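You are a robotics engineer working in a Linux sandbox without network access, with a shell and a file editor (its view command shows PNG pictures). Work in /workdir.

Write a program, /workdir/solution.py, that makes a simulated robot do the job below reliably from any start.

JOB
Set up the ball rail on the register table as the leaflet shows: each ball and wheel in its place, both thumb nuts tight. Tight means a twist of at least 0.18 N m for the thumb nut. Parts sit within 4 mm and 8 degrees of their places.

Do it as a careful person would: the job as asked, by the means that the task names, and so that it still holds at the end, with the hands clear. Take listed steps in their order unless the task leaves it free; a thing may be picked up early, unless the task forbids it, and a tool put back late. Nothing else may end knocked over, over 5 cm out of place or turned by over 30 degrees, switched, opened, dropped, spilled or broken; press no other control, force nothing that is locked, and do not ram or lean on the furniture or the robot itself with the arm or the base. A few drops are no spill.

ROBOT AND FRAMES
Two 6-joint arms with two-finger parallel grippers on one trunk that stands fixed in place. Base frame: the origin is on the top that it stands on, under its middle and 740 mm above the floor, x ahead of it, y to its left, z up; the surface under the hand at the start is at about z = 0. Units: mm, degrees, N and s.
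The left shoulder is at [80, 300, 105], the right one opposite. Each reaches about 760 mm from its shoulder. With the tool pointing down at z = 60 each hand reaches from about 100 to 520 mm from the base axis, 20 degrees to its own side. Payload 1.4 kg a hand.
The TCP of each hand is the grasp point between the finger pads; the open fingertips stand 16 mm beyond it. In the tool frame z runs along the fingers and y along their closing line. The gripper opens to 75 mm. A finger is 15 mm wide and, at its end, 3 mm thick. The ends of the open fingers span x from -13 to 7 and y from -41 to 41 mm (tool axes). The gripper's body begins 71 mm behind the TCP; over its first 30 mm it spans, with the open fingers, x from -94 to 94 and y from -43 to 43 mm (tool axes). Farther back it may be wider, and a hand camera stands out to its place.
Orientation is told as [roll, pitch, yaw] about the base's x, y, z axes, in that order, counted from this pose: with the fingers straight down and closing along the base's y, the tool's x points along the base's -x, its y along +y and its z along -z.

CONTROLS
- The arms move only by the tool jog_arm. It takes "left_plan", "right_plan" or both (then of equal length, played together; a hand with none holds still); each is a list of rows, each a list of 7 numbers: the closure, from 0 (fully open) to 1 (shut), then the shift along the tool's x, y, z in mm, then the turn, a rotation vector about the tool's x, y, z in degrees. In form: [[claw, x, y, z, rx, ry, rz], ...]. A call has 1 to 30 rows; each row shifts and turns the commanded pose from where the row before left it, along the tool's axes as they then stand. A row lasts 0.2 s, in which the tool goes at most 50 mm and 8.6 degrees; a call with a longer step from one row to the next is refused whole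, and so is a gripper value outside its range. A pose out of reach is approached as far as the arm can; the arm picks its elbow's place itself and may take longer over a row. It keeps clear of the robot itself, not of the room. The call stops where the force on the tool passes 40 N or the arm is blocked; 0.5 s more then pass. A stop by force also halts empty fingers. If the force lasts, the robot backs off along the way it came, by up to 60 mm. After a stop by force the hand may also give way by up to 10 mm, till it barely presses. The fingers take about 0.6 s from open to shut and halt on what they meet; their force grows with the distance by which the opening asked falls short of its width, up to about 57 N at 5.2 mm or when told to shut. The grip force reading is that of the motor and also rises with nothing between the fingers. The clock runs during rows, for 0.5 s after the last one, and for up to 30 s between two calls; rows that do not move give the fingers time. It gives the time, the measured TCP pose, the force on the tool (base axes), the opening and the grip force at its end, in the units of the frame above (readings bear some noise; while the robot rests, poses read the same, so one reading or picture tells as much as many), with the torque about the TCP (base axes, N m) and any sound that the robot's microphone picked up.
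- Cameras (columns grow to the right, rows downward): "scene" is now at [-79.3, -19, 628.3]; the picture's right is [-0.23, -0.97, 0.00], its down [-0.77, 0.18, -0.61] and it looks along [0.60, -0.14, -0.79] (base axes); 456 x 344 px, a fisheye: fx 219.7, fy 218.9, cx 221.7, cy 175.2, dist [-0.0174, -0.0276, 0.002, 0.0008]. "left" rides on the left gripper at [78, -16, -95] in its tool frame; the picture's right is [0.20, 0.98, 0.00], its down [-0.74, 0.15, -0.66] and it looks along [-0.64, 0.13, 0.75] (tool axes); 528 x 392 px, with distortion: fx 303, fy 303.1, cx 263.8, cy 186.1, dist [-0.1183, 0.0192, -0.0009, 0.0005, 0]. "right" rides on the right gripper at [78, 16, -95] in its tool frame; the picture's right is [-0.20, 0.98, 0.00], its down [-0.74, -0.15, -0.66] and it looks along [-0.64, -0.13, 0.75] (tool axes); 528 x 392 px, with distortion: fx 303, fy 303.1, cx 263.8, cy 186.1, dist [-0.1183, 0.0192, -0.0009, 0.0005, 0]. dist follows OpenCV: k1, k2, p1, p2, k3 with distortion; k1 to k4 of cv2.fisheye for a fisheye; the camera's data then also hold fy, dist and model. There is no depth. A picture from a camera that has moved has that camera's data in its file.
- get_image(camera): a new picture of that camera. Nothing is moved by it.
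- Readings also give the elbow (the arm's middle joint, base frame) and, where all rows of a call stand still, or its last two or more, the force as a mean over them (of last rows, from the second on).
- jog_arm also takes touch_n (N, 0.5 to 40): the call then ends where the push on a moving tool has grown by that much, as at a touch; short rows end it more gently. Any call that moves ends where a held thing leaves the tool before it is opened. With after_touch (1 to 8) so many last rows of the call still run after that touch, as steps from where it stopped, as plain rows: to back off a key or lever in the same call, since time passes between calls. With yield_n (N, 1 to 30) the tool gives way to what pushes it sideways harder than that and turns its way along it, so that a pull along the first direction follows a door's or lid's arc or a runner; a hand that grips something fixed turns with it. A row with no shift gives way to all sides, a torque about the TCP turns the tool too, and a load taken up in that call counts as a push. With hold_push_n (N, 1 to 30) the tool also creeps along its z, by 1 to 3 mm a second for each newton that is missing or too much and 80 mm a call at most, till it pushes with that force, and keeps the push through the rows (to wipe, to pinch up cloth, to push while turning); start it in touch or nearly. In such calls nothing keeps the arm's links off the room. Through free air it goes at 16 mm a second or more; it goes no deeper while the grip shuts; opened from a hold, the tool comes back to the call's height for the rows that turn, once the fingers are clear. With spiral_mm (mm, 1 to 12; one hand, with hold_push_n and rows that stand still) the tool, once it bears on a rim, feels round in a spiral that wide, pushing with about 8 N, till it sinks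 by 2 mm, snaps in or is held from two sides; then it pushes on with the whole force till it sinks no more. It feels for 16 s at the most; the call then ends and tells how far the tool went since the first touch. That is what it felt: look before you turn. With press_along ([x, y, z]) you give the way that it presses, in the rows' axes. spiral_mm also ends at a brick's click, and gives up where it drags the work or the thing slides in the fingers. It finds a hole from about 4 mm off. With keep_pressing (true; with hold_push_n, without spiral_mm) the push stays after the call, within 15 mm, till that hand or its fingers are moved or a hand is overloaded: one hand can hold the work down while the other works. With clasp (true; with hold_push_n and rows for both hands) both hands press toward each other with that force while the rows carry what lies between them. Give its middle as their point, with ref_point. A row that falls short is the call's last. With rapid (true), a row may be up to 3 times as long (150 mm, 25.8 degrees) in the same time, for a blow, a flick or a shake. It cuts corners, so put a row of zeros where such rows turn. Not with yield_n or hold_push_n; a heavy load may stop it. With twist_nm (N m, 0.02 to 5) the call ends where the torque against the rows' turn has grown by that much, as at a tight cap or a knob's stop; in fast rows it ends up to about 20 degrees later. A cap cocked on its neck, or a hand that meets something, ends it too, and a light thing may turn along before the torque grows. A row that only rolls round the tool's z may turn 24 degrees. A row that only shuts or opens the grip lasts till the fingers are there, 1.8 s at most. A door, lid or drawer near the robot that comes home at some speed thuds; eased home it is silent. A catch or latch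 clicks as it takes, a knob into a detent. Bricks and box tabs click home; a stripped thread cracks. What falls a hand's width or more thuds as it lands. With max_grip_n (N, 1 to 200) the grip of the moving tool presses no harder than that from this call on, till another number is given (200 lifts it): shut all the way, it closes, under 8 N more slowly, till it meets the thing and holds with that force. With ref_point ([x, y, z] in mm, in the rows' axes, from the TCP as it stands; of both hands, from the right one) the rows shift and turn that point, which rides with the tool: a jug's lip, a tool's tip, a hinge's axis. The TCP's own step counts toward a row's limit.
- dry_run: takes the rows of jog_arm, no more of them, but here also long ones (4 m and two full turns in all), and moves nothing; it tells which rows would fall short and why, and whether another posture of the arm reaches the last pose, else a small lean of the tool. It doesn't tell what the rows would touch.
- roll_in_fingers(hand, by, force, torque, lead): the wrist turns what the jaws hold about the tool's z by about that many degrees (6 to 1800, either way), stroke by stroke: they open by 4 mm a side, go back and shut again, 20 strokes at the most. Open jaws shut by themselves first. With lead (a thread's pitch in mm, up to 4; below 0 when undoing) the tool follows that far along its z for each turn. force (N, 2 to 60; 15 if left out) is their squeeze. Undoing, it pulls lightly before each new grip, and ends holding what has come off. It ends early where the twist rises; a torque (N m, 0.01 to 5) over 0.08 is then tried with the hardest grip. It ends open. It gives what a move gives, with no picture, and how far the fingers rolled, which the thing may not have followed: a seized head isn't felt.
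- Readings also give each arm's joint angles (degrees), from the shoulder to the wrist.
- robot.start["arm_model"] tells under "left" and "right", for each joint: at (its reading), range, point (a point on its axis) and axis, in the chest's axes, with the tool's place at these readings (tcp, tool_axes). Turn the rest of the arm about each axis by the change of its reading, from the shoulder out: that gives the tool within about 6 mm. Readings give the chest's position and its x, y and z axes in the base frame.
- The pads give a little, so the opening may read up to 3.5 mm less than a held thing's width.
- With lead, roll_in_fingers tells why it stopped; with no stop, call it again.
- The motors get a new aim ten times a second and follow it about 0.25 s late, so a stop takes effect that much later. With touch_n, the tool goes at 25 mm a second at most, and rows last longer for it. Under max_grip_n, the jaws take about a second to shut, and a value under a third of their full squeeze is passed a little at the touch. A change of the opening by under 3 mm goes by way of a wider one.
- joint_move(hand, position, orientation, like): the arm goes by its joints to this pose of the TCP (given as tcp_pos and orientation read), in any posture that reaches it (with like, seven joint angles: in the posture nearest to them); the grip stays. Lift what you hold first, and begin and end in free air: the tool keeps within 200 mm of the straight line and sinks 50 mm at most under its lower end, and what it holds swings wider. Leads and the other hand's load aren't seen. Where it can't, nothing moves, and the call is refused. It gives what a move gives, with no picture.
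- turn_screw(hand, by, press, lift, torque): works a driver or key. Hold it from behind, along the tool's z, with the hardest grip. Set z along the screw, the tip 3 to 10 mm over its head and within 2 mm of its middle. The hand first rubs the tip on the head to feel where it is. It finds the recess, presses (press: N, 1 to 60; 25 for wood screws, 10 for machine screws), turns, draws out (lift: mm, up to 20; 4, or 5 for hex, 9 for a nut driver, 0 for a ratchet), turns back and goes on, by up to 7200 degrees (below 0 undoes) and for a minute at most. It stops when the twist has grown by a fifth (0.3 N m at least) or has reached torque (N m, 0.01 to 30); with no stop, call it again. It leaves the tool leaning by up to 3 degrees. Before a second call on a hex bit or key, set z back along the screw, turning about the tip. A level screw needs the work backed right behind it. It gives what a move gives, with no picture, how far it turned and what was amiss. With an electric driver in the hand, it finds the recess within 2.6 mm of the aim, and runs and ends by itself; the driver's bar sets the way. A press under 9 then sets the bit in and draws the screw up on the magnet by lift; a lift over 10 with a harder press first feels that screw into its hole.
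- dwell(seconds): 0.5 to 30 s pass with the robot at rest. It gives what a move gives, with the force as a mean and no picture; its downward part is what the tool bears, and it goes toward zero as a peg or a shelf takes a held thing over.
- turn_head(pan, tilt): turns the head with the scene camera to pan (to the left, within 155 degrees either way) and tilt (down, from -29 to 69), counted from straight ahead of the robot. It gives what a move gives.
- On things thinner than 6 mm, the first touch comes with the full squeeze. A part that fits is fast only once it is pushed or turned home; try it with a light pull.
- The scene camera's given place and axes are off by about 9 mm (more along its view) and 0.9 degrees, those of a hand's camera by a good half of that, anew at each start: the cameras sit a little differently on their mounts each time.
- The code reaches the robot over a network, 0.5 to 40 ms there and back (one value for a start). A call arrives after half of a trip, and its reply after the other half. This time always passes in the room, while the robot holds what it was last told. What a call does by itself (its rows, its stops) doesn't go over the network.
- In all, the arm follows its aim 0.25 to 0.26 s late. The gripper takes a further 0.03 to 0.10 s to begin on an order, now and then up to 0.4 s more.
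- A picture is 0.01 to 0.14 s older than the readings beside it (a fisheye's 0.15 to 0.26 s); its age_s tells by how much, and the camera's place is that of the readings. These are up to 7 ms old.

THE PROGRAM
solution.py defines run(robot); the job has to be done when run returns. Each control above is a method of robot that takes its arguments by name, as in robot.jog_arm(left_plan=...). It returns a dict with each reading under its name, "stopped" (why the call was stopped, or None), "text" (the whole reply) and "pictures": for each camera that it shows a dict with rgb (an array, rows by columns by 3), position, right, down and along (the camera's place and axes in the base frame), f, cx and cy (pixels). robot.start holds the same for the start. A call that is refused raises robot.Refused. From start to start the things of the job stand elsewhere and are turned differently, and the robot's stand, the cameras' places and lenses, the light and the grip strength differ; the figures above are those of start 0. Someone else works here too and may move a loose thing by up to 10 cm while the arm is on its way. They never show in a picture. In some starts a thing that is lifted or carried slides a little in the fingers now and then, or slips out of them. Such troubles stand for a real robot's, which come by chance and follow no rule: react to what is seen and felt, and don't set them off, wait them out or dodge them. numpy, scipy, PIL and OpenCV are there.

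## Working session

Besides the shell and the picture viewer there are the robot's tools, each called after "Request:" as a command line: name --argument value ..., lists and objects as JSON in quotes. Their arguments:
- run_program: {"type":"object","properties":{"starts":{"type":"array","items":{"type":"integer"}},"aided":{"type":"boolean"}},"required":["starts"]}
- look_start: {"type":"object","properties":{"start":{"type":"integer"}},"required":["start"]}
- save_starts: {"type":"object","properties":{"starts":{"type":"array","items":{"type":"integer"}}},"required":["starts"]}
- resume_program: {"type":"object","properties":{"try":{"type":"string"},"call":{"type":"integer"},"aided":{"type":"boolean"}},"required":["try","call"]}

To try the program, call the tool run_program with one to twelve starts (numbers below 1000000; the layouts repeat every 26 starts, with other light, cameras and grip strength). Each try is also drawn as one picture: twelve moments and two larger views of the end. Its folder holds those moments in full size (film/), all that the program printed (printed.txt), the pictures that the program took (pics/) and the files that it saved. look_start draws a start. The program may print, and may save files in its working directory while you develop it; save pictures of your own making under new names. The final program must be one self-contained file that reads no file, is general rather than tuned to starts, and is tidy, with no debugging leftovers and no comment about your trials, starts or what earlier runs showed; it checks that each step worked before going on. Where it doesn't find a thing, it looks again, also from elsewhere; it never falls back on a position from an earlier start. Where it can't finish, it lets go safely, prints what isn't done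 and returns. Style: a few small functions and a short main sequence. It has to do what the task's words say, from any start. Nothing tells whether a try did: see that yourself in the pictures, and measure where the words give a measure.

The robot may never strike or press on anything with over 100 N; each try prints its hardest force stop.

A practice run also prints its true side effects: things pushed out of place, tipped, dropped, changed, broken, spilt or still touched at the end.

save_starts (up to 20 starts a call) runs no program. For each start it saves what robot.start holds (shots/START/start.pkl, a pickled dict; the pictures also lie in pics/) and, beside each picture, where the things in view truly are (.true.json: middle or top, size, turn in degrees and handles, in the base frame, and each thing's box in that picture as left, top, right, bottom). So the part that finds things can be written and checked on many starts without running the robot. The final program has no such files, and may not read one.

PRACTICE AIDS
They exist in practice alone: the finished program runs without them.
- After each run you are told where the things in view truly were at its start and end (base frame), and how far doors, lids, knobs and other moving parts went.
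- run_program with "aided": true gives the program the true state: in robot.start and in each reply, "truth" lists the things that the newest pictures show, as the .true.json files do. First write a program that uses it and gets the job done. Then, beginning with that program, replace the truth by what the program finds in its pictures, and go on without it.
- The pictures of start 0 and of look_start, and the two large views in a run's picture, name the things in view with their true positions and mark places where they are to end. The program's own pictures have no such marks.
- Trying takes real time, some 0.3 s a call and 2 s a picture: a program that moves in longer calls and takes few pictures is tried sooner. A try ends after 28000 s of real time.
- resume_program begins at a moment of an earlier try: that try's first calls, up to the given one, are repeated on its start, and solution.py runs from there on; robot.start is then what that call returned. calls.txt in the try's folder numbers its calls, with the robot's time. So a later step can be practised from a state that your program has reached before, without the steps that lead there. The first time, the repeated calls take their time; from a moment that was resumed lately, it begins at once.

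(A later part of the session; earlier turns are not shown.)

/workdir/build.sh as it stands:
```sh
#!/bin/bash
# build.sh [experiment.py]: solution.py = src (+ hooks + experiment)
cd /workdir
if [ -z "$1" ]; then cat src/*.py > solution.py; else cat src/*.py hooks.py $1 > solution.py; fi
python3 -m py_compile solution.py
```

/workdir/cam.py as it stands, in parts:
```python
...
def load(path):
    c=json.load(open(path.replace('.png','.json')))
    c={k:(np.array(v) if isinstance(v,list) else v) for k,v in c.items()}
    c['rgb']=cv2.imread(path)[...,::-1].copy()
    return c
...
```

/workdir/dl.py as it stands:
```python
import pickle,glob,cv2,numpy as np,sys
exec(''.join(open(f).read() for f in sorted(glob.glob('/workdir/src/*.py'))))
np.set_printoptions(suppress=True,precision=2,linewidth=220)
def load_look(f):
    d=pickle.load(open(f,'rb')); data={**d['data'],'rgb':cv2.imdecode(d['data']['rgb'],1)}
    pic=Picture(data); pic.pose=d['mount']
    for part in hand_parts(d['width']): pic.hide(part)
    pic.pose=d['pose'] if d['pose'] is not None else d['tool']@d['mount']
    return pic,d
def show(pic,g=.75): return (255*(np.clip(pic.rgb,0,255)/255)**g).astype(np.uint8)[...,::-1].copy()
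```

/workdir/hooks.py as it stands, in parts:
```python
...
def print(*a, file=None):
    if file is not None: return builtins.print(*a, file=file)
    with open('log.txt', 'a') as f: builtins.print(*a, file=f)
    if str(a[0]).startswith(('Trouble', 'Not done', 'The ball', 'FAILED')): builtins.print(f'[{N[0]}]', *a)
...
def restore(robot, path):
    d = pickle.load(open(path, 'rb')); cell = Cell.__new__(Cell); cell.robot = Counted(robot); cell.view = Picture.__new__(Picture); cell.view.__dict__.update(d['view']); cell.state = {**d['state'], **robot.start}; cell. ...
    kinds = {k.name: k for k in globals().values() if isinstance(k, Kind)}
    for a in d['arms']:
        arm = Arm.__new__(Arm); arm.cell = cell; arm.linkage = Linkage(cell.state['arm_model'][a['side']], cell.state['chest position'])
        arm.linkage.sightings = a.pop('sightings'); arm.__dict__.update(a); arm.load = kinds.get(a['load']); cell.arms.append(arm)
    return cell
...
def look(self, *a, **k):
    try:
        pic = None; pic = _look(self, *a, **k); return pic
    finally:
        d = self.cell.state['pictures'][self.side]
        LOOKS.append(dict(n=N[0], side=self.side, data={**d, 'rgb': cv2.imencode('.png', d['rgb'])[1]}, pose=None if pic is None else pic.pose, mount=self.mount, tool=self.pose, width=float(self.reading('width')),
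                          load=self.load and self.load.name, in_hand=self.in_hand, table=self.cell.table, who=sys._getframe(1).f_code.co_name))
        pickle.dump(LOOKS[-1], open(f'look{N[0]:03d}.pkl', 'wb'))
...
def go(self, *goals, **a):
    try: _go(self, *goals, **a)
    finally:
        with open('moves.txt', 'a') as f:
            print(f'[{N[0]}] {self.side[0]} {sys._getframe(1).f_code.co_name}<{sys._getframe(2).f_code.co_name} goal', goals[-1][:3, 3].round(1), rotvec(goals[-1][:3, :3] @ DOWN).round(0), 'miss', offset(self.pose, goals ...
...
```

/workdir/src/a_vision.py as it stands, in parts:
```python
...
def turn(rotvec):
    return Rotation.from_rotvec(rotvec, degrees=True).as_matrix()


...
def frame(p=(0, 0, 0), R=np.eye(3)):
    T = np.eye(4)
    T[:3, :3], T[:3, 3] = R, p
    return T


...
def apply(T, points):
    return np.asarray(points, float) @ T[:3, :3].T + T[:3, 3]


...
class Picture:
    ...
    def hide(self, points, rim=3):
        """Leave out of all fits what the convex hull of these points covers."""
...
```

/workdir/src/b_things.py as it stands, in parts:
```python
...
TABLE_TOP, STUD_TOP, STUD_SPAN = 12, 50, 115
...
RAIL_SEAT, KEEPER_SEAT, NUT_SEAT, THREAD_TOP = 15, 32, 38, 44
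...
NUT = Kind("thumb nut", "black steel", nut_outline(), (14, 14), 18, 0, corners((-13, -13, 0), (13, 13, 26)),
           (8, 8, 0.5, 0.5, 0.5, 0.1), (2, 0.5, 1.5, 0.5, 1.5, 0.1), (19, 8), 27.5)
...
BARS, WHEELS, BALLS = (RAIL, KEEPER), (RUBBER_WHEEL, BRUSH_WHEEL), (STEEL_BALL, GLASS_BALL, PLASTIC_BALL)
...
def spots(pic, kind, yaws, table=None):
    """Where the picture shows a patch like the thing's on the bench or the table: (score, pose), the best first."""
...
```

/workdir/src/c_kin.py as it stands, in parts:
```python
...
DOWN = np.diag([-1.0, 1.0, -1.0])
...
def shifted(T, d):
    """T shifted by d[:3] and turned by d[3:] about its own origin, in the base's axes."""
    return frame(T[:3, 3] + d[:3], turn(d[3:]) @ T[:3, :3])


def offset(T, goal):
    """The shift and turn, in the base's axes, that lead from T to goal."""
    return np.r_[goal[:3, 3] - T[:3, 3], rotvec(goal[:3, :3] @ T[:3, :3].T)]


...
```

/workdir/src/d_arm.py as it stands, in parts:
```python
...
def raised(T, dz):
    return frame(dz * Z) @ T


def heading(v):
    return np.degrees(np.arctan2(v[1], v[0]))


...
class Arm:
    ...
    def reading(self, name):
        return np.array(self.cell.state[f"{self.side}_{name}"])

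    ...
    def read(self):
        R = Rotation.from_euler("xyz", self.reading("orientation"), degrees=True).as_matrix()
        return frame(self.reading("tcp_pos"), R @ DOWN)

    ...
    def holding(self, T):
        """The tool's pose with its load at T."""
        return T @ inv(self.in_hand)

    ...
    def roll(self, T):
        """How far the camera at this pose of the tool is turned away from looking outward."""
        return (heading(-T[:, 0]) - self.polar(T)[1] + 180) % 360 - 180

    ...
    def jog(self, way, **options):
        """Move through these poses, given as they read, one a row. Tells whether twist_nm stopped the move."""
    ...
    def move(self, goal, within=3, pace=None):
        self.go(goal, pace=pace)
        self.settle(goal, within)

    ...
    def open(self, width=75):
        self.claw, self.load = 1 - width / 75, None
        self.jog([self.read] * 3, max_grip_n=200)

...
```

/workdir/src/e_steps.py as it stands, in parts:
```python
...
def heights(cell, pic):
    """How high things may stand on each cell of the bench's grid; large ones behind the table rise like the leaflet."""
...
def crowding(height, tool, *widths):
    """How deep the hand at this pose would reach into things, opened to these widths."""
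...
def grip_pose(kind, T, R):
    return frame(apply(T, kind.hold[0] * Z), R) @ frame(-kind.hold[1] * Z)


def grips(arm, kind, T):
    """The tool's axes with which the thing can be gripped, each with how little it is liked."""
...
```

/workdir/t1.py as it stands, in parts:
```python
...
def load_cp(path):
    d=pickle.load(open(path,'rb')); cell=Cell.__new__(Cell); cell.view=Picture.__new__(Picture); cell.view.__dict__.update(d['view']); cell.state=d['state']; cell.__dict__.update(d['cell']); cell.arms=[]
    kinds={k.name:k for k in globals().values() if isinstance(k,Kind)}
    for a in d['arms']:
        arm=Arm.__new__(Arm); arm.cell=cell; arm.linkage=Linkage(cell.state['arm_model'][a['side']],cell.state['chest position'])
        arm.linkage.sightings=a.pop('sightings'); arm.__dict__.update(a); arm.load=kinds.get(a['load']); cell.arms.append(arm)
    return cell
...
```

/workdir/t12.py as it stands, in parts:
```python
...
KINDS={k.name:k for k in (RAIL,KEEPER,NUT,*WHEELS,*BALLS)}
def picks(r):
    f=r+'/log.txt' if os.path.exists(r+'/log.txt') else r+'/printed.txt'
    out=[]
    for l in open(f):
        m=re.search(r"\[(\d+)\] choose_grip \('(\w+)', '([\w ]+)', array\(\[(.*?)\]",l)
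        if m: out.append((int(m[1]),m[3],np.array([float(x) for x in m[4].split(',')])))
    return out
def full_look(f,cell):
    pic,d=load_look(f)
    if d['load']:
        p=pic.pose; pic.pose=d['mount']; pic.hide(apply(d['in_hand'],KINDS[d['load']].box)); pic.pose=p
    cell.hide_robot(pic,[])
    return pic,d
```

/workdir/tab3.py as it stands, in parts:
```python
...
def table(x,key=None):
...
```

Request:
resume_program --try "029_start36" --call 365 --aided true

```text
start 36: the program ran to its end; ended at 456 s after 4 calls; force stops 0; side effects: rail nut1 is still touched; picture: runs/031_start36/film.png
truly, at the start (base frame, mm): ball rail middle [387.0, -353.0, 13.0], turned 6.0 degrees; keeper bar middle [285.0, 240.0, 15.0], turned 0.0 degrees; steel ball middle [147.0, -186.0, 16.0], turned -90.0 degrees; steel ball middle [147.0, 125.0, 16.0], turned -90.0 degrees; glass ball middle [147.0, 167.0, 16.0], turned -90.0 degrees; plastic ball middle [147.0, -144.0, 16.0], turned -90.0 degrees; plastic ball middle [147.0, 83.0, 16.0], turned -90.0 degrees; rubber wheel middle [353.0, -241.0, 22.0], turned -90.0 degrees; brush wheel middle [353.0, -161.0, 22.0], turned -90.0 degrees; thumb nut middle [373.0, 173.0, 13.0], turned -144.0 degrees; thumb nut middle [353.0, 60.0, 13.0], turned -176.0 degrees; orange ink can middle [595.0, 285.0, 46.0], turned -80.0 degrees; colour strip middle [220.0, 375.0, 14.0], turned 0.0 degrees; post nut middle [345.0, 485.0, 12.0], turned -180.0 degrees; green ink can middle [585.0, 420.0, 46.0], turned -87.0 degrees; leaflet middle [514.0, -87.0, 133.0], turned -88.0 degrees
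truly, at the end (base frame, mm): ball rail middle [254.0, -40.0, 28.0], turned 90.0 degrees; keeper bar middle [255.0, -41.0, 35.0], turned -90.0 degrees; glass ball middle [255.0, -40.0, 23.0], turned 8.0 degrees; plastic ball middle [253.0, -97.0, 23.0], turned -74.0 degrees; plastic ball middle [254.0, -67.0, 23.0], turned -105.0 degrees; plastic ball middle [254.0, -124.0, 23.0], turned -23.0 degrees; rubber wheel middle [353.0, -241.0, 22.0], turned -90.0 degrees; brush wheel middle [353.0, -161.0, 22.0], turned -90.0 degrees; thumb nut middle [255.0, 75.0, 57.0], turned 143.0 degrees; thumb nut middle [258.0, -155.0, 63.0], turned 170.0 degrees; colour strip middle [220.0, 375.0, 14.0], turned 0.0 degrees; colour strip middle [220.0, 450.0, 14.0], turned 0.0 degrees; post nut middle [345.0, 485.0, 12.0], turned -180.0 degrees; post nut middle [345.0, 550.0, 12.0], turned -180.0 degrees; leaflet middle [521.0, -85.0, 133.0], turned -86.0 degrees; front cover middle [220.0, 600.0, 14.0], turned 0.0 degrees
 53, 'foot_top_z': [5.0, 41.0]}
{'name': 'plastic ball', 'centre': [254.0, -67.0, 23.0], 'size': [22.0, 22.0, 22.0], 'yaw': -105.0, 'tilt': 12, 'foot_top_z': [10.0, 37.0]}
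{'name': 'plastic ball', 'centre': [254.0, -124.0, 23.0], 'size': [22.0, 22.0, 22.0], 'yaw': -23.0, 'tilt': 18, 'foot_top_z': [9.0, 37.0]}
{'name': 'rubber wheel', 'centre': [353.0, -241.0, 22.0], 'size': [44.0, 36.0, 44.0], 'yaw': -90.0, 'tilt': 2, 'foot_top_z': [-1.0, 45.0]}
{'name': 'brush wheel', 'centre': [353.0, -161.0, 22.0], 'size': [44.0, 36.0, 44.0], 'yaw': -90.0, 'tilt': 2, 'foot_top_z': [-1.0, 45.0]}
{'name': 'thumb nut', 'centre': [255.0, 75.0, 57.0], 'size': [28.0, 27.0, 26.0], 'yaw': 143.0, 'tilt': 0, 'foot_top_z': [44.0, 70.0], 'handles': [[255.0, 75.0, 64.0]]}
{'name': 'thumb nut', 'centre': [256.0, -155.0, 65.0], 'size': [28.0, 27.0, 26.0], 'yaw': 170.0, 'tilt': 0, 'foot_top_z': [52.0, 78.0], 'handles': [[256.0, -155.0, 72.0]]}
{'name': 'colour strip', 'centre': [220.0, 375.0, 14.0], 'size': [165.0, 50.0, 3.0], 'yaw': 0.0, 'tilt': 0, 'foot_top_z': [12.0, 15.0]}
{'name': 'post nut', 'centre': [345.0, 485.0, 12.0], 'size': [24.0, 23.0, 23.0], 'yaw': -180.0, 'tilt': 0, 'foot_top_z': [0.0, 23.0], 'handles': [[345.0, 485.0, 17.0]]}
{'name': 'colour strip', 'centre': [220.0, 525.0, 14.0], 'size': [121.0, 50.0, 3.0], 'yaw': 0.0, 'tilt': 0, 'foot_top_z': [12.0, 15.0]}
down [ 1.1  0.3  7.   0.3 -0.4  0. ] [1.5 2.3 2.6] [ 0.01 -0.01  0.01] 438.7
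time: 455.8
left_tcp_pos: [304.7, 367.2, 115.0]
left_orientation: [-0.8, -1.5, 0.1]
left_ft_force: [-0.4, -0.6, 0.2]
left_mean force: [-0.18, -0.12, -0.09]
left_moment: [0.0, 0.0, 0.0]
left_width: 75.0
left_grip_force: 0.0
left_joint angles: [-13.8, 4.2, 0.0, 102.3, 72.3, 88.8, -13.7]
left_elbow: [98.1, 309.0, 368.0]
right_tcp_pos: [259.8, -163.2, 74.3]
right_orientation: [4.8, -8.5, 38.4]
right_ft_force: [-0.1, 1.8, 9.1]
right_mean force: [-0.73, -0.34, 9.68]
right_moment: [0.09, 0.02, 0.03]
right_width: 26.3
right_grip_force: 56.5
right_joint angles: [31.6, -3.2, 0.0, 118.6, 56.8, 84.2, -6.7]
right_elbow: [64.0, -297.1, 369.0]
right joints allow a turn about the tool's z of: [130.0, -110.0]
the right tool went since the first touch: [1.3, -0.7, 0.1]
chest position: [-0.0, -0.1, 105.0]
chest axes: [[1.0, 0.0, 0.0001], [0.0, 1.0, 0.0], [-0.0001, 0.0, 1.0]]
head pan, tilt: [0.1, 62.0]
spiral [ 3.2  0.3  6.8  3.4 -0.4  0.1] [-0.1  1.8  9.1] [0.09 0.02 0.03] 455.8
after [ 2.6  0.7  7.2  3.6 -0.4  0.2] [-0.1  1.8  9.1] [0.09 0.02 0.03] 455.8
```

```bash
cd /workdir; head -c 600 runs/031_start36/printed.txt; python3 - <<'E'
import json
d=json.load(open('shots/10/pics/000_scene.true.json'))
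print([t for t in d['things'] if t['name']=='leaflet'])
E
cat > x6.py <<'E'

def run(robot):
    cell = restore(robot, '/workdir/runs/029_start36/cp_7.pkl')
    arm = cell.arms[1]; arm.claw = 1.0; arm.load = NUT
    arm.in_hand = pickle.load(open('/workdir/runs/029_start36/look364.pkl', 'rb'))['in_hand']
    seat = frame(cell.seat(-STUD_SPAN, THREAD_TOP)[:3, 3], turn(heading((arm.pose @ arm.in_hand)[:, 0]) * Z))
    def at(): return offset(seat, arm.pose @ arm.in_hand)[:3].round(1)
    arm.look()
    rng = np.random.default_rng(0)
    for k in range(24):
        bias = np.r_[rng.uniform(-1.3, 1.3, 2), 0]
        goal = frame(bias) @ seat
        arm.move(arm.holding(raised(goal, 19)), 3, pace=12)
        log = []
        for s in range(8):
            z = at()[2]
            arm.go(arm.holding(raised(goal, z - 3)))
            log.append(at())
            if at()[2] > z - 1 and s > 2: break
        builtins.print(bias[:2].round(1), 'IN ' if at()[2] < 3 else 'out', *log[-5:], arm.reading('ft_force')[2])
        arm.go(raised(arm.pose, 10), pace=8)
    arm.look(); builtins.print(at())
E
./build.sh x6.py
```

```text
start [ 0.3 -0.5  9.3  0.2 -0.1  0.1] [-1.   0.6 -0.2] [-0.03  0.03 -0.04] 437.1
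{'name': 'ball rail', 'centre': [254.0, -40.0, 28.0], 'size': [358.0, 34.0, 26.0], 'yaw': 90.0, 'tilt': 0, 'foot_top_z': [15.0, 41.0]}
{'name': 'keeper bar', 'centre': [255.0, -41.0, 35.0], 'size': [256.0, 30.0, 6.0], 'yaw': -90.0, 'tilt': 0, 'foot_top_z': [32.0, 38.0]}
{'name': 'steel ball', 'centre': [254.0, 15.0, 23.0], 'size': [22.0, 22.0, 22.0], 'yaw': -29.0, 'tilt': 33, 'foot_top_z': [6.0, 40.0]}
{'name': 'steel ball', 'centre': [253.0, 43.0, 23.0], 'size': [22.0, 22.0, 22.0], 'yaw': -110.0, 'tilt': 31, 'foo[{'name': 'leaflet', 'centre': [514.0, -87.0, 133.0], 'size': [420.0, 193.0, 265.0], 'yaw': -88.0, 'tilt': 0, 'foot_top_z': [0.0, 265.0], 'box': [165, 34, 309, 125]}]
```

Request:
resume_program --try "029_start36" --call 365 --aided true

```text
start 36: the program ran to its end; ended at 646 s after 221 calls; force stops 0; side effects: rail nut1 is still touched; picture: runs/032_start36/film.png
truly, at the start (base frame, mm): ball rail middle [387.0, -353.0, 13.0], turned 6.0 degrees; keeper bar middle [285.0, 240.0, 15.0], turned 0.0 degrees; steel ball middle [147.0, -186.0, 16.0], turned -90.0 degrees; steel ball middle [147.0, 125.0, 16.0], turned -90.0 degrees; glass ball middle [147.0, 167.0, 16.0], turned -90.0 degrees; plastic ball middle [147.0, -144.0, 16.0], turned -90.0 degrees; plastic ball middle [147.0, 83.0, 16.0], turned -90.0 degrees; rubber wheel middle [353.0, -241.0, 22.0], turned -90.0 degrees; brush wheel middle [353.0, -161.0, 22.0], turned -90.0 degrees; thumb nut middle [373.0, 173.0, 13.0], turned -144.0 degrees; thumb nut middle [353.0, 60.0, 13.0], turned -176.0 degrees; orange ink can middle [595.0, 285.0, 46.0], turned -80.0 degrees; colour strip middle [220.0, 375.0, 14.0], turned 0.0 degrees; post nut middle [345.0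, 485.0, 12.0], turned -180.0 degrees; green ink can middle [585.0, 420.0, 46.0], turned -87.0 degrees; leaflet middle [514.0, -87.0, 133.0], turned -88.0 degrees
truly, at the end (base frame, mm): ball rail middle [254.0, -40.0, 28.0], turned 90.0 degrees; keeper bar middle [255.0, -41.0, 35.0], turned -90.0 degrees; glass ball middle [254.0, -12.0, 23.0], turned -134.0 degrees; glass ball middle [255.0, -40.0, 23.0], turned 8.0 degrees; plastic ball middle [253.0, -97.0, 23.0], turned -74.0 degrees; plastic ball middle [254.0, -67.0, 23.0], turned -105.0 degrees; plastic ball middle [254.0, -124.0, 23.0], turned -23.0 degrees; rubber wheel middle [353.0, -241.0, 22.0], turned -90.0 degrees; brush wheel middle [353.0, -161.0, 22.0], turned -90.0 degrees; thumb nut middle [255.0, 75.0, 57.0], turned 143.0 degrees; thumb nut middle [255.0, -155.0, 59.0], turned 168.0 degrees; colour strip middle [220.0, 375.0, 14.0], turned 0.0 degrees; colour strip middle [220.0, 450.0, 14.0], turned 0.0 degrees; post nut middle [345.0, 485.0, 12.0], turned -180.0 degrees; colour strip middle [220.0, 525.0, 14.0], turned 0.0 degrees; post nut middle [345.0, 550.0, 12.0], turned -180.0 degrees
[ 0.4 -0.6] IN  [ 0.7 -1.   8.3] [ 0.4 -0.5  7.1] [-0.5  0.1  3. ] [-0.4 -0.4  1.3] [-0.6  0.1  1.2] 6.6
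[-1.2 -1.3] IN  [-1.5 -0.9  9.5] [-0.8 -1.1  6.8] [-0.8 -0.7  4.6] [-0.5 -0.4  1.5] [-0.7  0.   1.3] 4.1
[0.8 1.1] out [ 1.1  1.1 15.2] [ 1.1  1.2 12.7] [ 0.8  0.9 10.1] [0.6 0.8 7. ] [0.5 1.1 7. ] 3.8
[0.3 0.6] IN  [ 0.8  1.1 10.1] [0.4 0.8 7. ] [-0.5  0.   3.6] [-0.9  0.3  1.2] [-0.8  0.3  1.1] 4.7
[0.1 1.1] out [ 0.9  1.3 16.8] [-0.2  0.6 13.3] [-0.5  1.6  9.9] [0.6 1.7 7.4] [0.8 1.8 7.2] 3.6
[ 0.8 -1.3] out [ 0.8 -1.5 15.5] [ 0.4 -2.  12.5] [ 1.  -1.  10.4] [ 0.7 -1.   7.5] [ 0.8 -1.   7.5] 2.1
[ 0.9 -1.2] out [ 0.9 -1.7 13.9] [ 1.1 -1.7 12.3] [ 1.3 -0.9  9.4] [ 1.3 -0.6  7.2] [ 1.7 -1.5  7.3] 4.9
[ 0.6 -0.8] IN  [ 0.9 -0.2  9.1] [-0.4 -0.8  6.1] [-0.8  0.3  2.6] [-0.5 -0.2  1.1] [-0.2 -0.2  1.1] 5.0
[0.9 0.1] out [ 0.5 -0.7 16. ] [ 1.2  0.2 13.5] [ 0.9  0.4 10.7] [ 1.8 -0.9  7. ] [ 1.5 -0.6  7. ] 2.9
[-0.5 -0.2] IN  [-0.1  0.5  9.3] [-0.4 -0.2  6.1] [-1.  -0.4  3.6] [-0.5  0.3  1.1] [-0.1  0.1  1. ] 5.4
[-1.2 -1. ] IN  [-1.6 -1.  10.5] [-1.2 -0.8  8.1] [-0.6 -0.8  6.5] [-0.7 -0.1  1.3] [-0.7  0.   1.3] 2.5
[0.4 0.4] IN  [ 1.  -0.3  9.9] [ 0.4 -0.5  6.8] [-0.7  0.3  4.1] [-0.8  0.4  1.3] [-0.6  0.3  1.3] 4.7
[ 0.3 -0.3] IN  [ 0.4 -0.  11.2] [ 0.7 -0.1  9. ] [-0.6  0.1  6.1] [-0.7 -0.7  2.6] [-1.   0.4  1.5] 5.0
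[1.3 1.3] out [ 2.1  0.3 15.1] [ 1.   1.  12.2] [1.5 2.2 9.7] [2.1 1.5 7.1] [2.2 1.5 7. ] 4.6
[0.5 0.4] IN  [ 0.  -0.1  8.3] [0.6 0.5 7. ] [-0.6  0.1  3.3] [-0.8  0.1  1.5] [-0.9  0.2  1.4] 5.8
[ 0.5 -0.3] out [ 0.7 -0.5 15.2] [ 0.8 -1.1 13.5] [ 1.3 -0.6 10.9] [0.8 0.1 7.6] [ 1.  -0.1  7.2] 4.6
[-0.9  0.6] IN  [-0.2  1.2 10.4] [-1.8 -0.4  6. ] [-0.6  0.7  3.8] [-1.3  0.6  1.6] [-1.2  0.8  1.5] 3.6
[ 0.1 -0.5] out [-0.4 -0.7 15.5] [ 0.3 -0.3 12.5] [ 0.4  0.1 10.7] [ 0.  -0.3  7.3] [-0.5  0.4  6.6] 1.8
[-0.  1.] out [-0.7  0.5 14.4] [-0.3  0.9 12.9] [0.5 1.3 9.4] [0.2 1.5 7.4] [0.5 1.3 7.3] 5.1
[ 1.1 -0.4] out [ 0.5 -0.4 13.9] [ 0.2 -0.1 11.1] [1.9 0.1 9.8] [ 1.8 -0.1  7.4] [1.7 0.1 7.3] 5.6
[ 0.2 -0.5] out [-0.4 -0.7 14.5] [ 0.5 -0.2 13.2] [ 0.3 -0.7  9.4] [ 0.7 -0.4  7.4] [ 0.3 -0.1  7. ] 3.4
[ 0.2 -0.4] IN  [ 0.9 -0.6  9.3] [-0.4 -0.4  6.6] [-0.4  0.1  3.8] [-0.9  0.1  1.7] [-0.4 -0.3  1.5] 5.9
[-0.3  1. ] IN  [ 0.9  1.3 12.3] [-0.5  0.1  8.3] [0.3 1.1 7.2] [-1.1  0.6  2.7] [-1.   0.9  1.3] 2.2
[-0.7  0.3] IN  [-0.2  0.6 10.9] [-1.3 -0.1  6.1] [-0.7  0.1  4. ] [-0.9  0.4  1.4] [-1.   0.7  1.2] 3.2
[-1.3 -0.1  3.6]
```

```bash
cd /workdir; ls runs/029_start36 | grep -v -E "^(f[0-9]|look|cp_)"; awk -F'[][]' '$2>=20 && $2<=50' runs/029_start36/moves.txt | cut -c1-170
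cat > x6.py <<'E'

def run(robot):
    robot.get_image(camera='scene')
E
./build.sh x6.py
```

```text
calls.txt
film
film.png
log.txt
moves.txt
pics
printed.txt
solution.py
[20] r travel<park goal [ 290. -370.  115.] [0. 0. 0.] miss [ 0.7  1.5  1.4  0.  -0.2 -0.4] F [-2.7  1.7 -1.8] w 75.0
[22] r travel<look_at goal [ 330.4 -352.2  100. ] [  0.   0. -11.] miss [ 2.2  0.3 -1.2 -0.3 -0.1  0.3] F [-4.5  0.9 -1.4] w 75.0
[25] r travel<pick goal [ 376.8 -351.    54.6] [-1. -1.  6.] miss [-2.2  0.  -1.4  0.1  0.3  0.2] F [ 0.8 -0.4  0.4] w 33.5
[28] r move<pick goal [ 377.8 -351.6   40.5] [-0. -0.  6.] miss [-0.  -0.  -4.1  0.1  0.4  0. ] F [1.  0.8 1.7] w 47.5
[29] r settle<move goal [ 377.8 -351.6   40.5] [-0. -0.  6.] miss [ 1.4 -0.5 -2.9  0.1 -0.3 -0.1] F [ 1.8 -0.7  3.4] w 47.5
[30] r move<pick goal [ 377.9 -351.8   20.5] [-0. -0.  6.] miss [ 0.8 -1.4 -2.1 -0.6  0.1 -0.5] F [-2.2 -0.3  4. ] w 47.5
[31] r settle<move goal [ 377.9 -351.8   20.5] [-0. -0.  6.] miss [ 0.8  0.2 -0.1 -0.3 -0.2  0.1] F [-3.8  0.5  3.4] w 47.5
[33] r move<pick goal [ 378.3 -352.5   43.6] [-0. -0.  6.] miss [-1.6  0.2 13.6 -0.1 -0.2  0.4] F [ 2.8 -0.2 -2.3] w 33.7
[34] r settle<move goal [ 378.3 -352.5   43.6] [-0. -0.  6.] miss [ 0.4 -0.5  1.1 -0.1 -0.7  0. ] F [-5.5  1.3 -4.2] w 33.7
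[35] r move<carry goal [ 377.8 -352.    69.7] [0. 0. 6.] miss [ 0.2 -0.3  1.   0.4  0.2 -0. ] F [-0.3  0.9 -3.1] w 33.7
[37] r carry<put_bar goal [ 287.9 -395.1   97.7] [0. 0. 6.] miss [-1.4  0.1 -2.2  0.1  0.3  0.2] F [ 3.4 -0.3 -2.4] w 33.7
[39] r carry<put_bar goal [ 258.  -395.2   97.8] [ 0.  0. 58.] miss [ 0.2 -1.2 -0.4 -0.5 -0.2 -0.1] F [ 0.4 -0.5 -1.7] w 33.7
[41] r carry<put_bar goal [243.  -40.3  97.8] [-0.  0. 90.] miss [ 1.9  1.8  6.   0.3  0.1 -0.1] F [-1.1 -2.5 -2.6] w 33.7
[42] r move<lower goal [243.  -40.3  71.8] [-0.  0. 90.] miss [ 0.2 -0.3 -1.4  0.3  0.1  0.1] F [ 1.8  1.8 -1. ] w 33.7
[44] r settle<lower goal [242.9 -40.2  71.6] [-0.  0. 90.] miss [ 0.3 -0.3  0.   0.3 -0.  -0.2] F [ 0.2  1.1 -2.3] w 33.7
[45] r lower<g goal [242.9 -40.2  57.6] [-0.  0. 90.] miss [-0.9  0.2 -1.1 -0.3  0.3 -0. ] F [-0.1 -0.4 -2.7] w 33.7
[46] r lower<g goal [243.7 -40.4  30.1] [-0. -0. 90.] miss [ 0.5  0.2 -3.2 -0.   0.1 -0. ] F [-0.1  0.1 -0.2] w 33.7
[48] r move<let_go goal [243.2 -40.7  68.3] [-0. -1. 90.] miss [ 0.   1.1  3.1  0.3 -0.2  0. ] F [ 0.8  1.7 -2. ] w 44.7
[49] r travel<look_at goal [231.5 -56.4 100. ] [ 0.  0. 55.] miss [-0.2 -0.7 -0.9  0.1 -0.2 -0.4] F [1.2 1.  1. ] w 74.8
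```

Request:
resume_program --try "029_start36" --call 50

```text
start 36: the program ran to its end; ended at 63 s after 1 calls; force stops 0; side effects: none; picture: runs/033_start36/film.png
truly, at the start (base frame, mm): ball rail middle [387.0, -353.0, 13.0], turned 6.0 degrees; keeper bar middle [285.0, 240.0, 15.0], turned 0.0 degrees; steel ball middle [147.0, -186.0, 16.0], turned -90.0 degrees; steel ball middle [147.0, 125.0, 16.0], turned -90.0 degrees; glass ball middle [147.0, 167.0, 16.0], turned -90.0 degrees; plastic ball middle [147.0, -144.0, 16.0], turned -90.0 degrees; plastic ball middle [147.0, 83.0, 16.0], turned -90.0 degrees; rubber wheel middle [353.0, -241.0, 22.0], turned -90.0 degrees; brush wheel middle [353.0, -161.0, 22.0], turned -90.0 degrees; thumb nut middle [373.0, 173.0, 13.0], turned -144.0 degrees; thumb nut middle [353.0, 60.0, 13.0], turned -176.0 degrees; orange ink can middle [595.0, 285.0, 46.0], turned -80.0 degrees; colour strip middle [220.0, 375.0, 14.0], turned 0.0 degrees; post nut middle [345.0, 485.0, 12.0], turned -180.0 degrees; green ink can middle [585.0, 420.0, 46.0], turned -87.0 degrees; leaflet middle [514.0, -87.0, 133.0], turned -88.0 degrees
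truly, at the end (base frame, mm): ball rail middle [254.0, -40.0, 28.0], turned 90.0 degrees; keeper bar middle [285.0, 240.0, 15.0], turned 0.0 degrees; steel ball middle [147.0, 125.0, 16.0], turned -90.0 degrees; glass ball middle [147.0, 167.0, 16.0], turned -90.0 degrees; plastic ball middle [147.0, 83.0, 16.0], turned -90.0 degrees; rubber wheel middle [353.0, -241.0, 22.0], turned -90.0 degrees; brush wheel middle [353.0, -161.0, 22.0], turned -90.0 degrees; thumb nut middle [373.0, 173.0, 13.0], turned -144.0 degrees; thumb nut middle [353.0, 60.0, 13.0], turned -176.0 degrees; colour strip middle [220.0, 375.0, 14.0], turned 0.0 degrees; colour strip middle [220.0, 450.0, 14.0], turned 0.0 degrees; post nut middle [345.0, 485.0, 12.0], turned -180.0 degrees; colour strip middle [220.0, 525.0, 14.0], turned 0.0 degrees; post nut middle [345.0, 550.0, 12.0], turned -180.0 degrees; front cover middle [220.0, 600.0, 14.0], turned 0.0 degrees; leaflet middle [521.0, -85.0, 133.0], turned -86.0 degrees
```

```bash
cd /workdir; cat t12.py | head -60; cat t1.py | head -30; cat ed.py; cat build.sh
```

```text
# data set: looks in which a loose thing (later picked there) is in view
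exec(open('t1.py').read().split("if __name__")[0])
import re,os
KINDS={k.name:k for k in (RAIL,KEEPER,NUT,*WHEELS,*BALLS)}
def picks(r):
    f=r+'/log.txt' if os.path.exists(r+'/log.txt') else r+'/printed.txt'
    out=[]
    for l in open(f):
        m=re.search(r"\[(\d+)\] choose_grip \('(\w+)', '([\w ]+)', array\(\[(.*?)\]",l)
        if m: out.append((int(m[1]),m[3],np.array([float(x) for x in m[4].split(',')])))
    return out
def full_look(f,cell):
    pic,d=load_look(f)
    if d['load']:
        p=pic.pose; pic.pose=d['mount']; pic.hide(apply(d['in_hand'],KINDS[d['load']].box)); pic.pose=p
    cell.hide_robot(pic,[])
    return pic,d
exec(open('dl.py').read())
import sys
def load_cp(path):
    d=pickle.load(open(path,'rb')); cell=Cell.__new__(Cell); cell.view=Picture.__new__(Picture); cell.view.__dict__.update(d['view']); cell.state=d['state']; cell.__dict__.update(d['cell']); cell.arms=[]
    kinds={k.name:k for k in globals().values() if isinstance(k,Kind)}
    for a in d['arms']:
        arm=Arm.__new__(Arm); arm.cell=cell; arm.linkage=Linkage(cell.state['arm_model'][a['side']],cell.state['chest position'])
        arm.linkage.sightings=a.pop('sightings'); arm.__dict__.update(a); arm.load=kinds.get(a['load']); cell.arms.append(arm)
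    return cell
if __name__=='__main__':
  for r in ('023_start0','023_start2'):
    for k in (1,8):
        cell=load_cp(f'runs/{r}/cp_{k}.pkl')
        for kind in (NUT,RUBBER_WHEEL,BRUSH_WHEEL,STEEL_BALL,GLASS_BALL,PLASTIC_BALL):
            print(r,k,kind.name,[(round(float(s),2),*T[:2,3].astype(int).tolist()) for s,T in spots(cell.view,kind,[heading(cell.table[:,1])],cell.table)[:9]])
        im=show(cell.view); im[cell.view.hidden>0]//=2
        cv2.imwrite(f'v/o_{r}_{k}.png',im)
def sub(f,a,b,n=1):
    s=open(f).read(); assert a in s,(f,a); open(f,'w').write(s.replace(a,b) if n==0 else s.replace(a,b,n))
def between(f,a,b,new):
    s=open(f).read(); i=s.index(a); j=s.index(b,i) if b else len(s); open(f,'w').write(s[:i]+new+s[j:])
#!/bin/bash
# build.sh [experiment.py]: solution.py = src (+ hooks + experiment)
cd /workdir
if [ -z "$1" ]; then cat src/*.py > solution.py; else cat src/*.py hooks.py $1 > solution.py; fi
python3 -m py_compile solution.py
```

```bash
cd /workdir; cat dl.py | head -30; cat > t17.py <<'E'
exec(open('t12.py').read())
import glob
for r in sorted(glob.glob('runs/02[79]_*')):
    if not os.path.exists(r+'/cp_1.pkl'): continue
    cell=load_cp(r+'/cp_1.pkl')
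    looks=sorted(glob.glob(r+'/look*.pkl'))
    seen=set()
    for n,name,p in picks(r):
        kind=KINDS[name]
        if kind in BALLS or (name,*(p//30)) in seen: continue
        seen.add((name,*(p//30)))
        f=[l for l in looks if int(l[-7:-4])<=n][-1]
        pic,d=full_look(f,cell); arm=cell.arms[d['side']=='right']
        yaws=np.arange(-90,90,3) if kind in BARS else [heading(cell.table[:,1])]
        c=[T for s,T in spots(pic,kind,yaws,cell.table) if np.linalg.norm(T[:2,3]-p[:2])<45]
        if not c: continue
        T=frame(p,c[0][:3,:3])
        if abs(arm.roll(T @ frame(R=DOWN))) > 90: T = T @ frame(R=turn(180 * Z))
        pic.hide(apply(T,kind.box),5)
        h=heights(cell,pic); h=h*(h>60)
        if kind is NUT: continue
        cr=[(int(dl),round(float(crowding(h,grip_pose(kind,T,R),kind.width,kind.width+14)))) for dl,R in grips(arm,kind,T)]
        if cr[0][1]>2: print(r[5:],name,p.round(),round(heading(T[:,0])),cr)
E
python3 t17.py
```

```text
import pickle,glob,cv2,numpy as np,sys
exec(''.join(open(f).read() for f in sorted(glob.glob('/workdir/src/*.py'))))
np.set_printoptions(suppress=True,precision=2,linewidth=220)
def load_look(f):
    d=pickle.load(open(f,'rb')); data={**d['data'],'rgb':cv2.imdecode(d['data']['rgb'],1)}
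    pic=Picture(data); pic.pose=d['mount']
    for part in hand_parts(d['width']): pic.hide(part)
    pic.pose=d['pose'] if d['pose'] is not None else d['tool']@d['mount']
    return pic,d
def show(pic,g=.75): return (255*(np.clip(pic.rgb,0,255)/255)**g).astype(np.uint8)[...,::-1].copy()
027_start10 ball rail [ 395. -351.    1.] 6 [(0, 86), (10, 35), (20, 2), (30, 3), (15, 152), (30, 214)]
027_start12 ball rail [ 403. -353.   -2.] 6 [(0, 3), (10, 4), (20, 5), (30, 5), (15, 49), (30, 124)]
027_start13 keeper bar [232. 299.  -0.] 3 [(0, 4), (10, 4), (20, 5), (30, 6), (15, 5), (30, 7)]
027_start17 keeper bar [332. 243.   1.] -3 [(0, 3), (10, 4), (20, 5), (30, 5), (15, 5), (30, 6)]
027_start4 ball rail [ 306. -349.   -1.] 9 [(0, 3), (10, 4), (20, 5), (30, 5), (15, 5), (30, 6)]
029_start26 ball rail [ 312. -378.   -1.] 3 [(0, 3), (10, 3), (20, 4), (30, 5), (15, 4), (30, 6)]
029_start27 ball rail [ 305. -363.   -1.] 0 [(0, 3), (10, 3), (20, 4), (30, 5), (15, 4), (30, 6)]
029_start28 keeper bar [263. 250.  -0.] 15 [(0, 4), (10, 5), (20, 5), (30, 6), (15, 6), (30, 7)]
029_start31 keeper bar [254. 244.   0.] 3 [(0, 3), (10, 4), (20, 5), (30, 6), (15, 5), (30, 7)]
029_start33 ball rail [ 427. -325.   -1.] -9 [(0, 3), (10, 4), (20, 5), (30, 5), (15, 5), (30, 6)]
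029_start36 ball rail [ 377. -352.    1.] 6 [(0, 81), (10, 35), (20, 2), (30, 3), (15, 148), (30, 205)]
029_start38 ball rail [ 401. -364.   -1.] 6 [(0, 3), (10, 4), (20, 4), (30, 5), (15, 39), (30, 124)]
```

```bash
cd /workdir; cat > x6.py <<'E'

def wig(arm, radius, n, twist):
    k = np.arange(1, n + 1)
    size = np.minimum(np.minimum((k + 6) / (n + 2), 1), (n - k) / 2)
    arm.jog([shifted(arm.read, np.array([s * radius * np.cos(a), s * radius * np.sin(a), 0, 0, 0, min(1, (n - a) / 2) * twist * np.sin(0.6 * a)])) for a, s in zip(k, size)])

def run(robot):
    cell = restore(robot, '/workdir/runs/029_start36/cp_7.pkl')
    arm = cell.arms[1]; arm.claw = 1.0; arm.load = NUT
    arm.in_hand = pickle.load(open('/workdir/runs/029_start36/look364.pkl', 'rb'))['in_hand']
    seat = frame(cell.seat(-STUD_SPAN, THREAD_TOP)[:3, 3] + (-0.7, 0.15, 0), turn(heading((arm.pose @ arm.in_hand)[:, 0]) * Z))
    def at(): return offset(seat, arm.pose @ arm.in_hand)[:3].round(1)
    arm.look()
    for press, radius, twist in ((4, 3, 1), (4, 5, 1), (4, 5, 10), (7, 5, 1), (7, 7, 1), (7, 5, 10)):
        res = []
        for k in range(8):
            bias = turn((k * 45 + 10) * Z) @ (2.3 * X)
            goal = frame(bias) @ seat
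            arm.move(arm.holding(raised(goal, 15)), 3, pace=12)
            arm.go(arm.holding(raised(goal, 10.5)))
            arm.go(arm.holding(raised(goal, 7 - press)), pace=4)
            a = at(); f = arm.reading('ft_force')[2]
            if a[2] > 4.5:
                wig(arm, radius, 30, twist)
                res.append(('IN' if at()[2] < 6 else 'out') + '(%.1f,%.0fN,%.1f)' % (np.hypot(*a[:2]), f, at()[2]))
            arm.go(raised(arm.pose, 14), pace=8)
        builtins.print(press, radius, twist, *res)
        arm.look()
E
./build.sh x6.py
```

```text
(no output)
```

Request:
resume_program --try "029_start36" --call 365 --aided true

```text
start 36: the program crashed; ended at 651 s after 106 calls; force stops 1, the hardest at 40 N; side effects: rail nut1 is still touched; picture: runs/034_start36/film.png
truly, at the start (base frame, mm): ball rail middle [387.0, -353.0, 13.0], turned 6.0 degrees; keeper bar middle [285.0, 240.0, 15.0], turned 0.0 degrees; steel ball middle [147.0, -186.0, 16.0], turned -90.0 degrees; steel ball middle [147.0, 125.0, 16.0], turned -90.0 degrees; glass ball middle [147.0, 167.0, 16.0], turned -90.0 degrees; plastic ball middle [147.0, -144.0, 16.0], turned -90.0 degrees; plastic ball middle [147.0, 83.0, 16.0], turned -90.0 degrees; rubber wheel middle [353.0, -241.0, 22.0], turned -90.0 degrees; brush wheel middle [353.0, -161.0, 22.0], turned -90.0 degrees; thumb nut middle [373.0, 173.0, 13.0], turned -144.0 degrees; thumb nut middle [353.0, 60.0, 13.0], turned -176.0 degrees; orange ink can middle [595.0, 285.0, 46.0], turned -80.0 degrees; colour strip middle [220.0, 375.0, 14.0], turned 0.0 degrees; post nut middle [345.0, 485.0, 12.0], turned -180.0 degrees; green ink can middle [585.0, 420.0, 46.0], turned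 -87.0 degrees; leaflet middle [514.0, -87.0, 133.0], turned -88.0 degrees
truly, at the end (base frame, mm): ball rail middle [254.0, -40.0, 28.0], turned 90.0 degrees; keeper bar middle [255.0, -41.0, 35.0], turned -90.0 degrees; glass ball middle [254.0, -12.0, 23.0], turned -134.0 degrees; glass ball middle [255.0, -40.0, 23.0], turned 8.0 degrees; plastic ball middle [253.0, -97.0, 23.0], turned -74.0 degrees; plastic ball middle [254.0, -67.0, 23.0], turned -105.0 degrees; plastic ball middle [254.0, -124.0, 23.0], turned -23.0 degrees; rubber wheel middle [353.0, -241.0, 22.0], turned -90.0 degrees; brush wheel middle [353.0, -161.0, 22.0], turned -90.0 degrees; thumb nut middle [255.0, 75.0, 57.0], turned 143.0 degrees; thumb nut middle [255.0, -155.0, 57.0], turned 168.0 degrees; colour strip middle [220.0, 375.0, 14.0], turned 0.0 degrees; colour strip middle [220.0, 450.0, 14.0], turned 0.0 degrees; post nut middle [345.0, 485.0, 12.0], turned -180.0 degrees; colour strip middle [220.0, 525.0, 14.0], turned 0.0 degrees; post nut middle [345.0, 550.0, 12.0], turned -180.0 degrees
4 3 1 out(3.3,4N,7.1) out(3.0,4N,7.0) out(2.2,6N,7.0) out(2.9,5N,7.2) IN(2.2,5N,1.2) IN(1.0,1N,1.5) out(2.5,5N,7.2) out(2.6,4N,7.2)
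4 5 1 out(3.3,6N,7.5) out(4.1,5N,7.4) out(2.5,5N,7.5) out(2.4,5N,7.2) IN(0.9,0N,1.6) out(2.5,5N,7.5) out(3.0,5N,7.6)
Traceback (most recent call last):
  File "solution.py", line 1487, in run
    arm.go(arm.holding(raised(goal, 10.5)))
    ~~~~~~^^^^^^^^^^^^^^^^^^^^^^^^^^^^^^^^^
  File "solution.py", line 1437, in go
    try: _go(self, *goals, **a)
         ~~~^^^^^^^^^^^^^^^^^^^
  File "solution.py", line 741, in go
    self.jog(way[1:])
    ~~~~~~~~^^^^^^^^^
  File "solution.py", line 728, in jog
    raise Trouble(f"the {self.side} arm was {stopped}")
<run_path>.Trouble: the right arm was stopped in row 2 (right hand): the force on the tool passed its limit at 40 N (the readings are from after the stop); the commanded pose is now the measured one
```

```bash
cd /workdir; awk -F'[][]' '$2>=522 && $2<=534' runs/029_start36/moves.txt | cut -c1-180; awk -F'[][]' '$2>=515 && $2<=576' runs/029_start36/log.txt | grep -v "stops so far" | cut -c1-150; grep -n "does not get" runs/029_start26/log.txt; grep -B12 "does not get" runs/029_start26/log.txt | cut -c1-150
```

```text
[522] r move<pick goal [ 341.9 -240.7   46.5] [ 2.  2. 92.] miss [-0.9  0.1 -0.3  0.2  0.   0. ] F [0.8 0.1 0.4] w 25.7
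[524] r move<pick goal [ 341.9 -241.4   68.9] [ 2.  2. 91.] miss [ 1.1  0.5  2.7  0.1 -0.4 -0. ] F [-2.8 -1.9 -2. ] w 13.3
[525] r travel<carry goal [243.  120.4 123.9] [ 11. -16.  90.] miss [-0.9  0.4 -4.6 -0.3  0.   0.1] F [-3.7 -4.9 -3. ] w 13.3
[527] r move<put_wheel goal [242.9 121.4  88.5] [  9. -12.  90.] miss [-1.2 -0.6 -0.  -0.1  0.3 -0.1] F [-3.7 -6.5 -2.5] w 13.3
[528] r move<lower goal [242.9 121.4  69. ] [ 8. -8. 90.] miss [ -2.4  -1.2 -16.9  -1.6   1.2   0.1] F [2.6 7.2 7.8] w 13.3
[529] r settle<move goal [242.9 121.4  69. ] [ 8. -8. 90.] miss [ -1.7  -1.7 -14.6  -1.9   1.4  -0.1] F [1.2 0.6 9.3] w 13.3
[531] r settle<lower goal [242.9 121.4  69. ] [ 8. -8. 90.] miss [ -2.4  -1.9 -14.4  -1.4   1.3   0.1] F [ 1.3  1.3 15.4] w 13.3
[532] r travel<carry goal [ 341.8 -244.3  123.9] [10. -6. 91.] miss [  84.9 -338.3   42.9  -24.6   -5.5   -6.5] F [-3.8 -3.7 -0.2] w 13.7
[533] r travel<carry goal [ 341.8 -244.3  123.9] [10. -6. 91.] miss [ -1.8   4.7 -14.7   2.6   1.9   0.2] F [-0.5  1.1 -0.4] w 13.5
   [516] fit examine_black n=74 share 0.92 step [-1.05  1.04  0.13  0.8  -0.   -0.13]
   [517] choose_grip ('right', 'rubber wheel', array([ 340.96, -241.05,   22.13]), 'lean 1 roll 78')
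   [520] fit sight n=2160 share 0.55 step [ 0.23 -0.71  0.43  0.01  0.27 -0.1 ]
   [520] fit pick_black n=74 share 0.76 step [ 0.31 -0.    0.41  1.42 -0.    1.71]
   [526] fit held_black n=74 share 0.90 step [-1.04 -0.09  0.43  0.06  0.    0.01]
   [526] fit sight n=2160 share 0.68 step [-1.11  0.76 -0.52  0.1  -0.01 -0.15]
   [530] fit sight n=2160 share 0.57 step [-0.43 -0.4  -0.32 -0.06  0.11  0.08]
   [532] ! stopped in row 12 (right hand): the force on the tool passed its limit at 43 N (the readings are from after the stop); the commanded pose i
   [534] fit held_black n=74 share 0.98 step [ 5.41  0.03 -1.13 -0.01 -0.   -0.01]
   [534] fit sight n=2160 share 0.57 step [-0.8  -0.   -0.15  0.05  0.01 -0.23]
   [548] fit sight n=2160 share 0.55 step [-1.02 -0.13 -0.29  0.01  0.14 -0.02]
   [548] fit in_place_black n=74 share 0.39 step [-3.52 -5.75  0.04 -0.41 -0.    1.5 ]
   [548] in_place ('rubber wheel', False)
   [551] fit examine_black n=74 share 0.94 step [-0.22  0.82  0.14  0.73 -0.    0.58]
   [552] choose_grip ('right', 'rubber wheel', array([ 341.18, -240.22,   22.14]), 'lean 1 roll 79')
   [555] fit sight n=2160 share 0.53 step [-0.37  0.78  0.4   0.06 -0.06 -0.02]
   [555] fit pick_black n=74 share 0.77 step [-0.95 -0.38 -0.11  1.62 -0.    1.57]
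   [564] fit held_black n=74 share 0.91 step [-1.12 -0.2   0.67  0.07  0.    0.07]
   [564] fit sight n=2160 share 0.43 step [ 0.06  0.02  0.42  0.03 -0.03 -0.05]
   [567] fit sight n=2160 share 0.54 step [ 0.38  0.56  0.93 -0.    0.   -0.02]
   [571] lower [-0.17  0.66  2.19 -0.2  -0.49  0.15]
   [576] fit sight n=2160 share 0.68 step [ 0.21  1.08  0.11  0.12 -0.1  -0.22]
   [576] fit in_place_black n=74 share 0.67 step [-0.33 -0.07  0.23  0.06 -0.    1.22]
   [576] in_place ('rubber wheel', True)
548:Trouble: the right hand does not get to [279. 124.  69.]
   [515] lower [ 0.75 -0.55 -0.09  0.04 -0.58 -0.28]
   [519] fit sight n=2160 share 0.56 step [-0.9   0.03 -0.19  0.01  0.12  0.  ]
   [519] fit in_place_black n=154 share 0.78 step [-0.38 -0.19  0.77  0.52 -0.   -0.  ]
   [519] in_place ('thumb nut', True)
#### checkpoint 8 call 519 t=762.0 real=1234
   [521] fit examine_black n=74 share 0.93 step [ 0.49 -1.67 -0.51  0.31 -0.   -0.24]
   [522] choose_grip ('right', 'rubber wheel', array([ 377.67, -239.51,   21.49]), 'lean 0 roll 79')
   [525] fit sight n=2160 share 0.52 step [-0.24  0.3   0.09  0.04 -0.    0.05]
   [525] fit pick_black n=74 share 0.79 step [ 0.27  0.71 -0.    1.97 -0.    1.85]
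   [531] fit held_black n=74 share 0.95 step [-0.22 -0.31  0.43  0.06 -0.    0.1 ]
   [531] fit sight n=2160 share 0.73 step [-1.52  0.58 -0.52  0.06 -0.05 -0.03]
   [535] fit sight n=2160 share 0.58 step [-0.22 -0.24 -0.42 -0.02  0.1   0.03]
Trouble: the right hand does not get to [279. 124.  69.]
```

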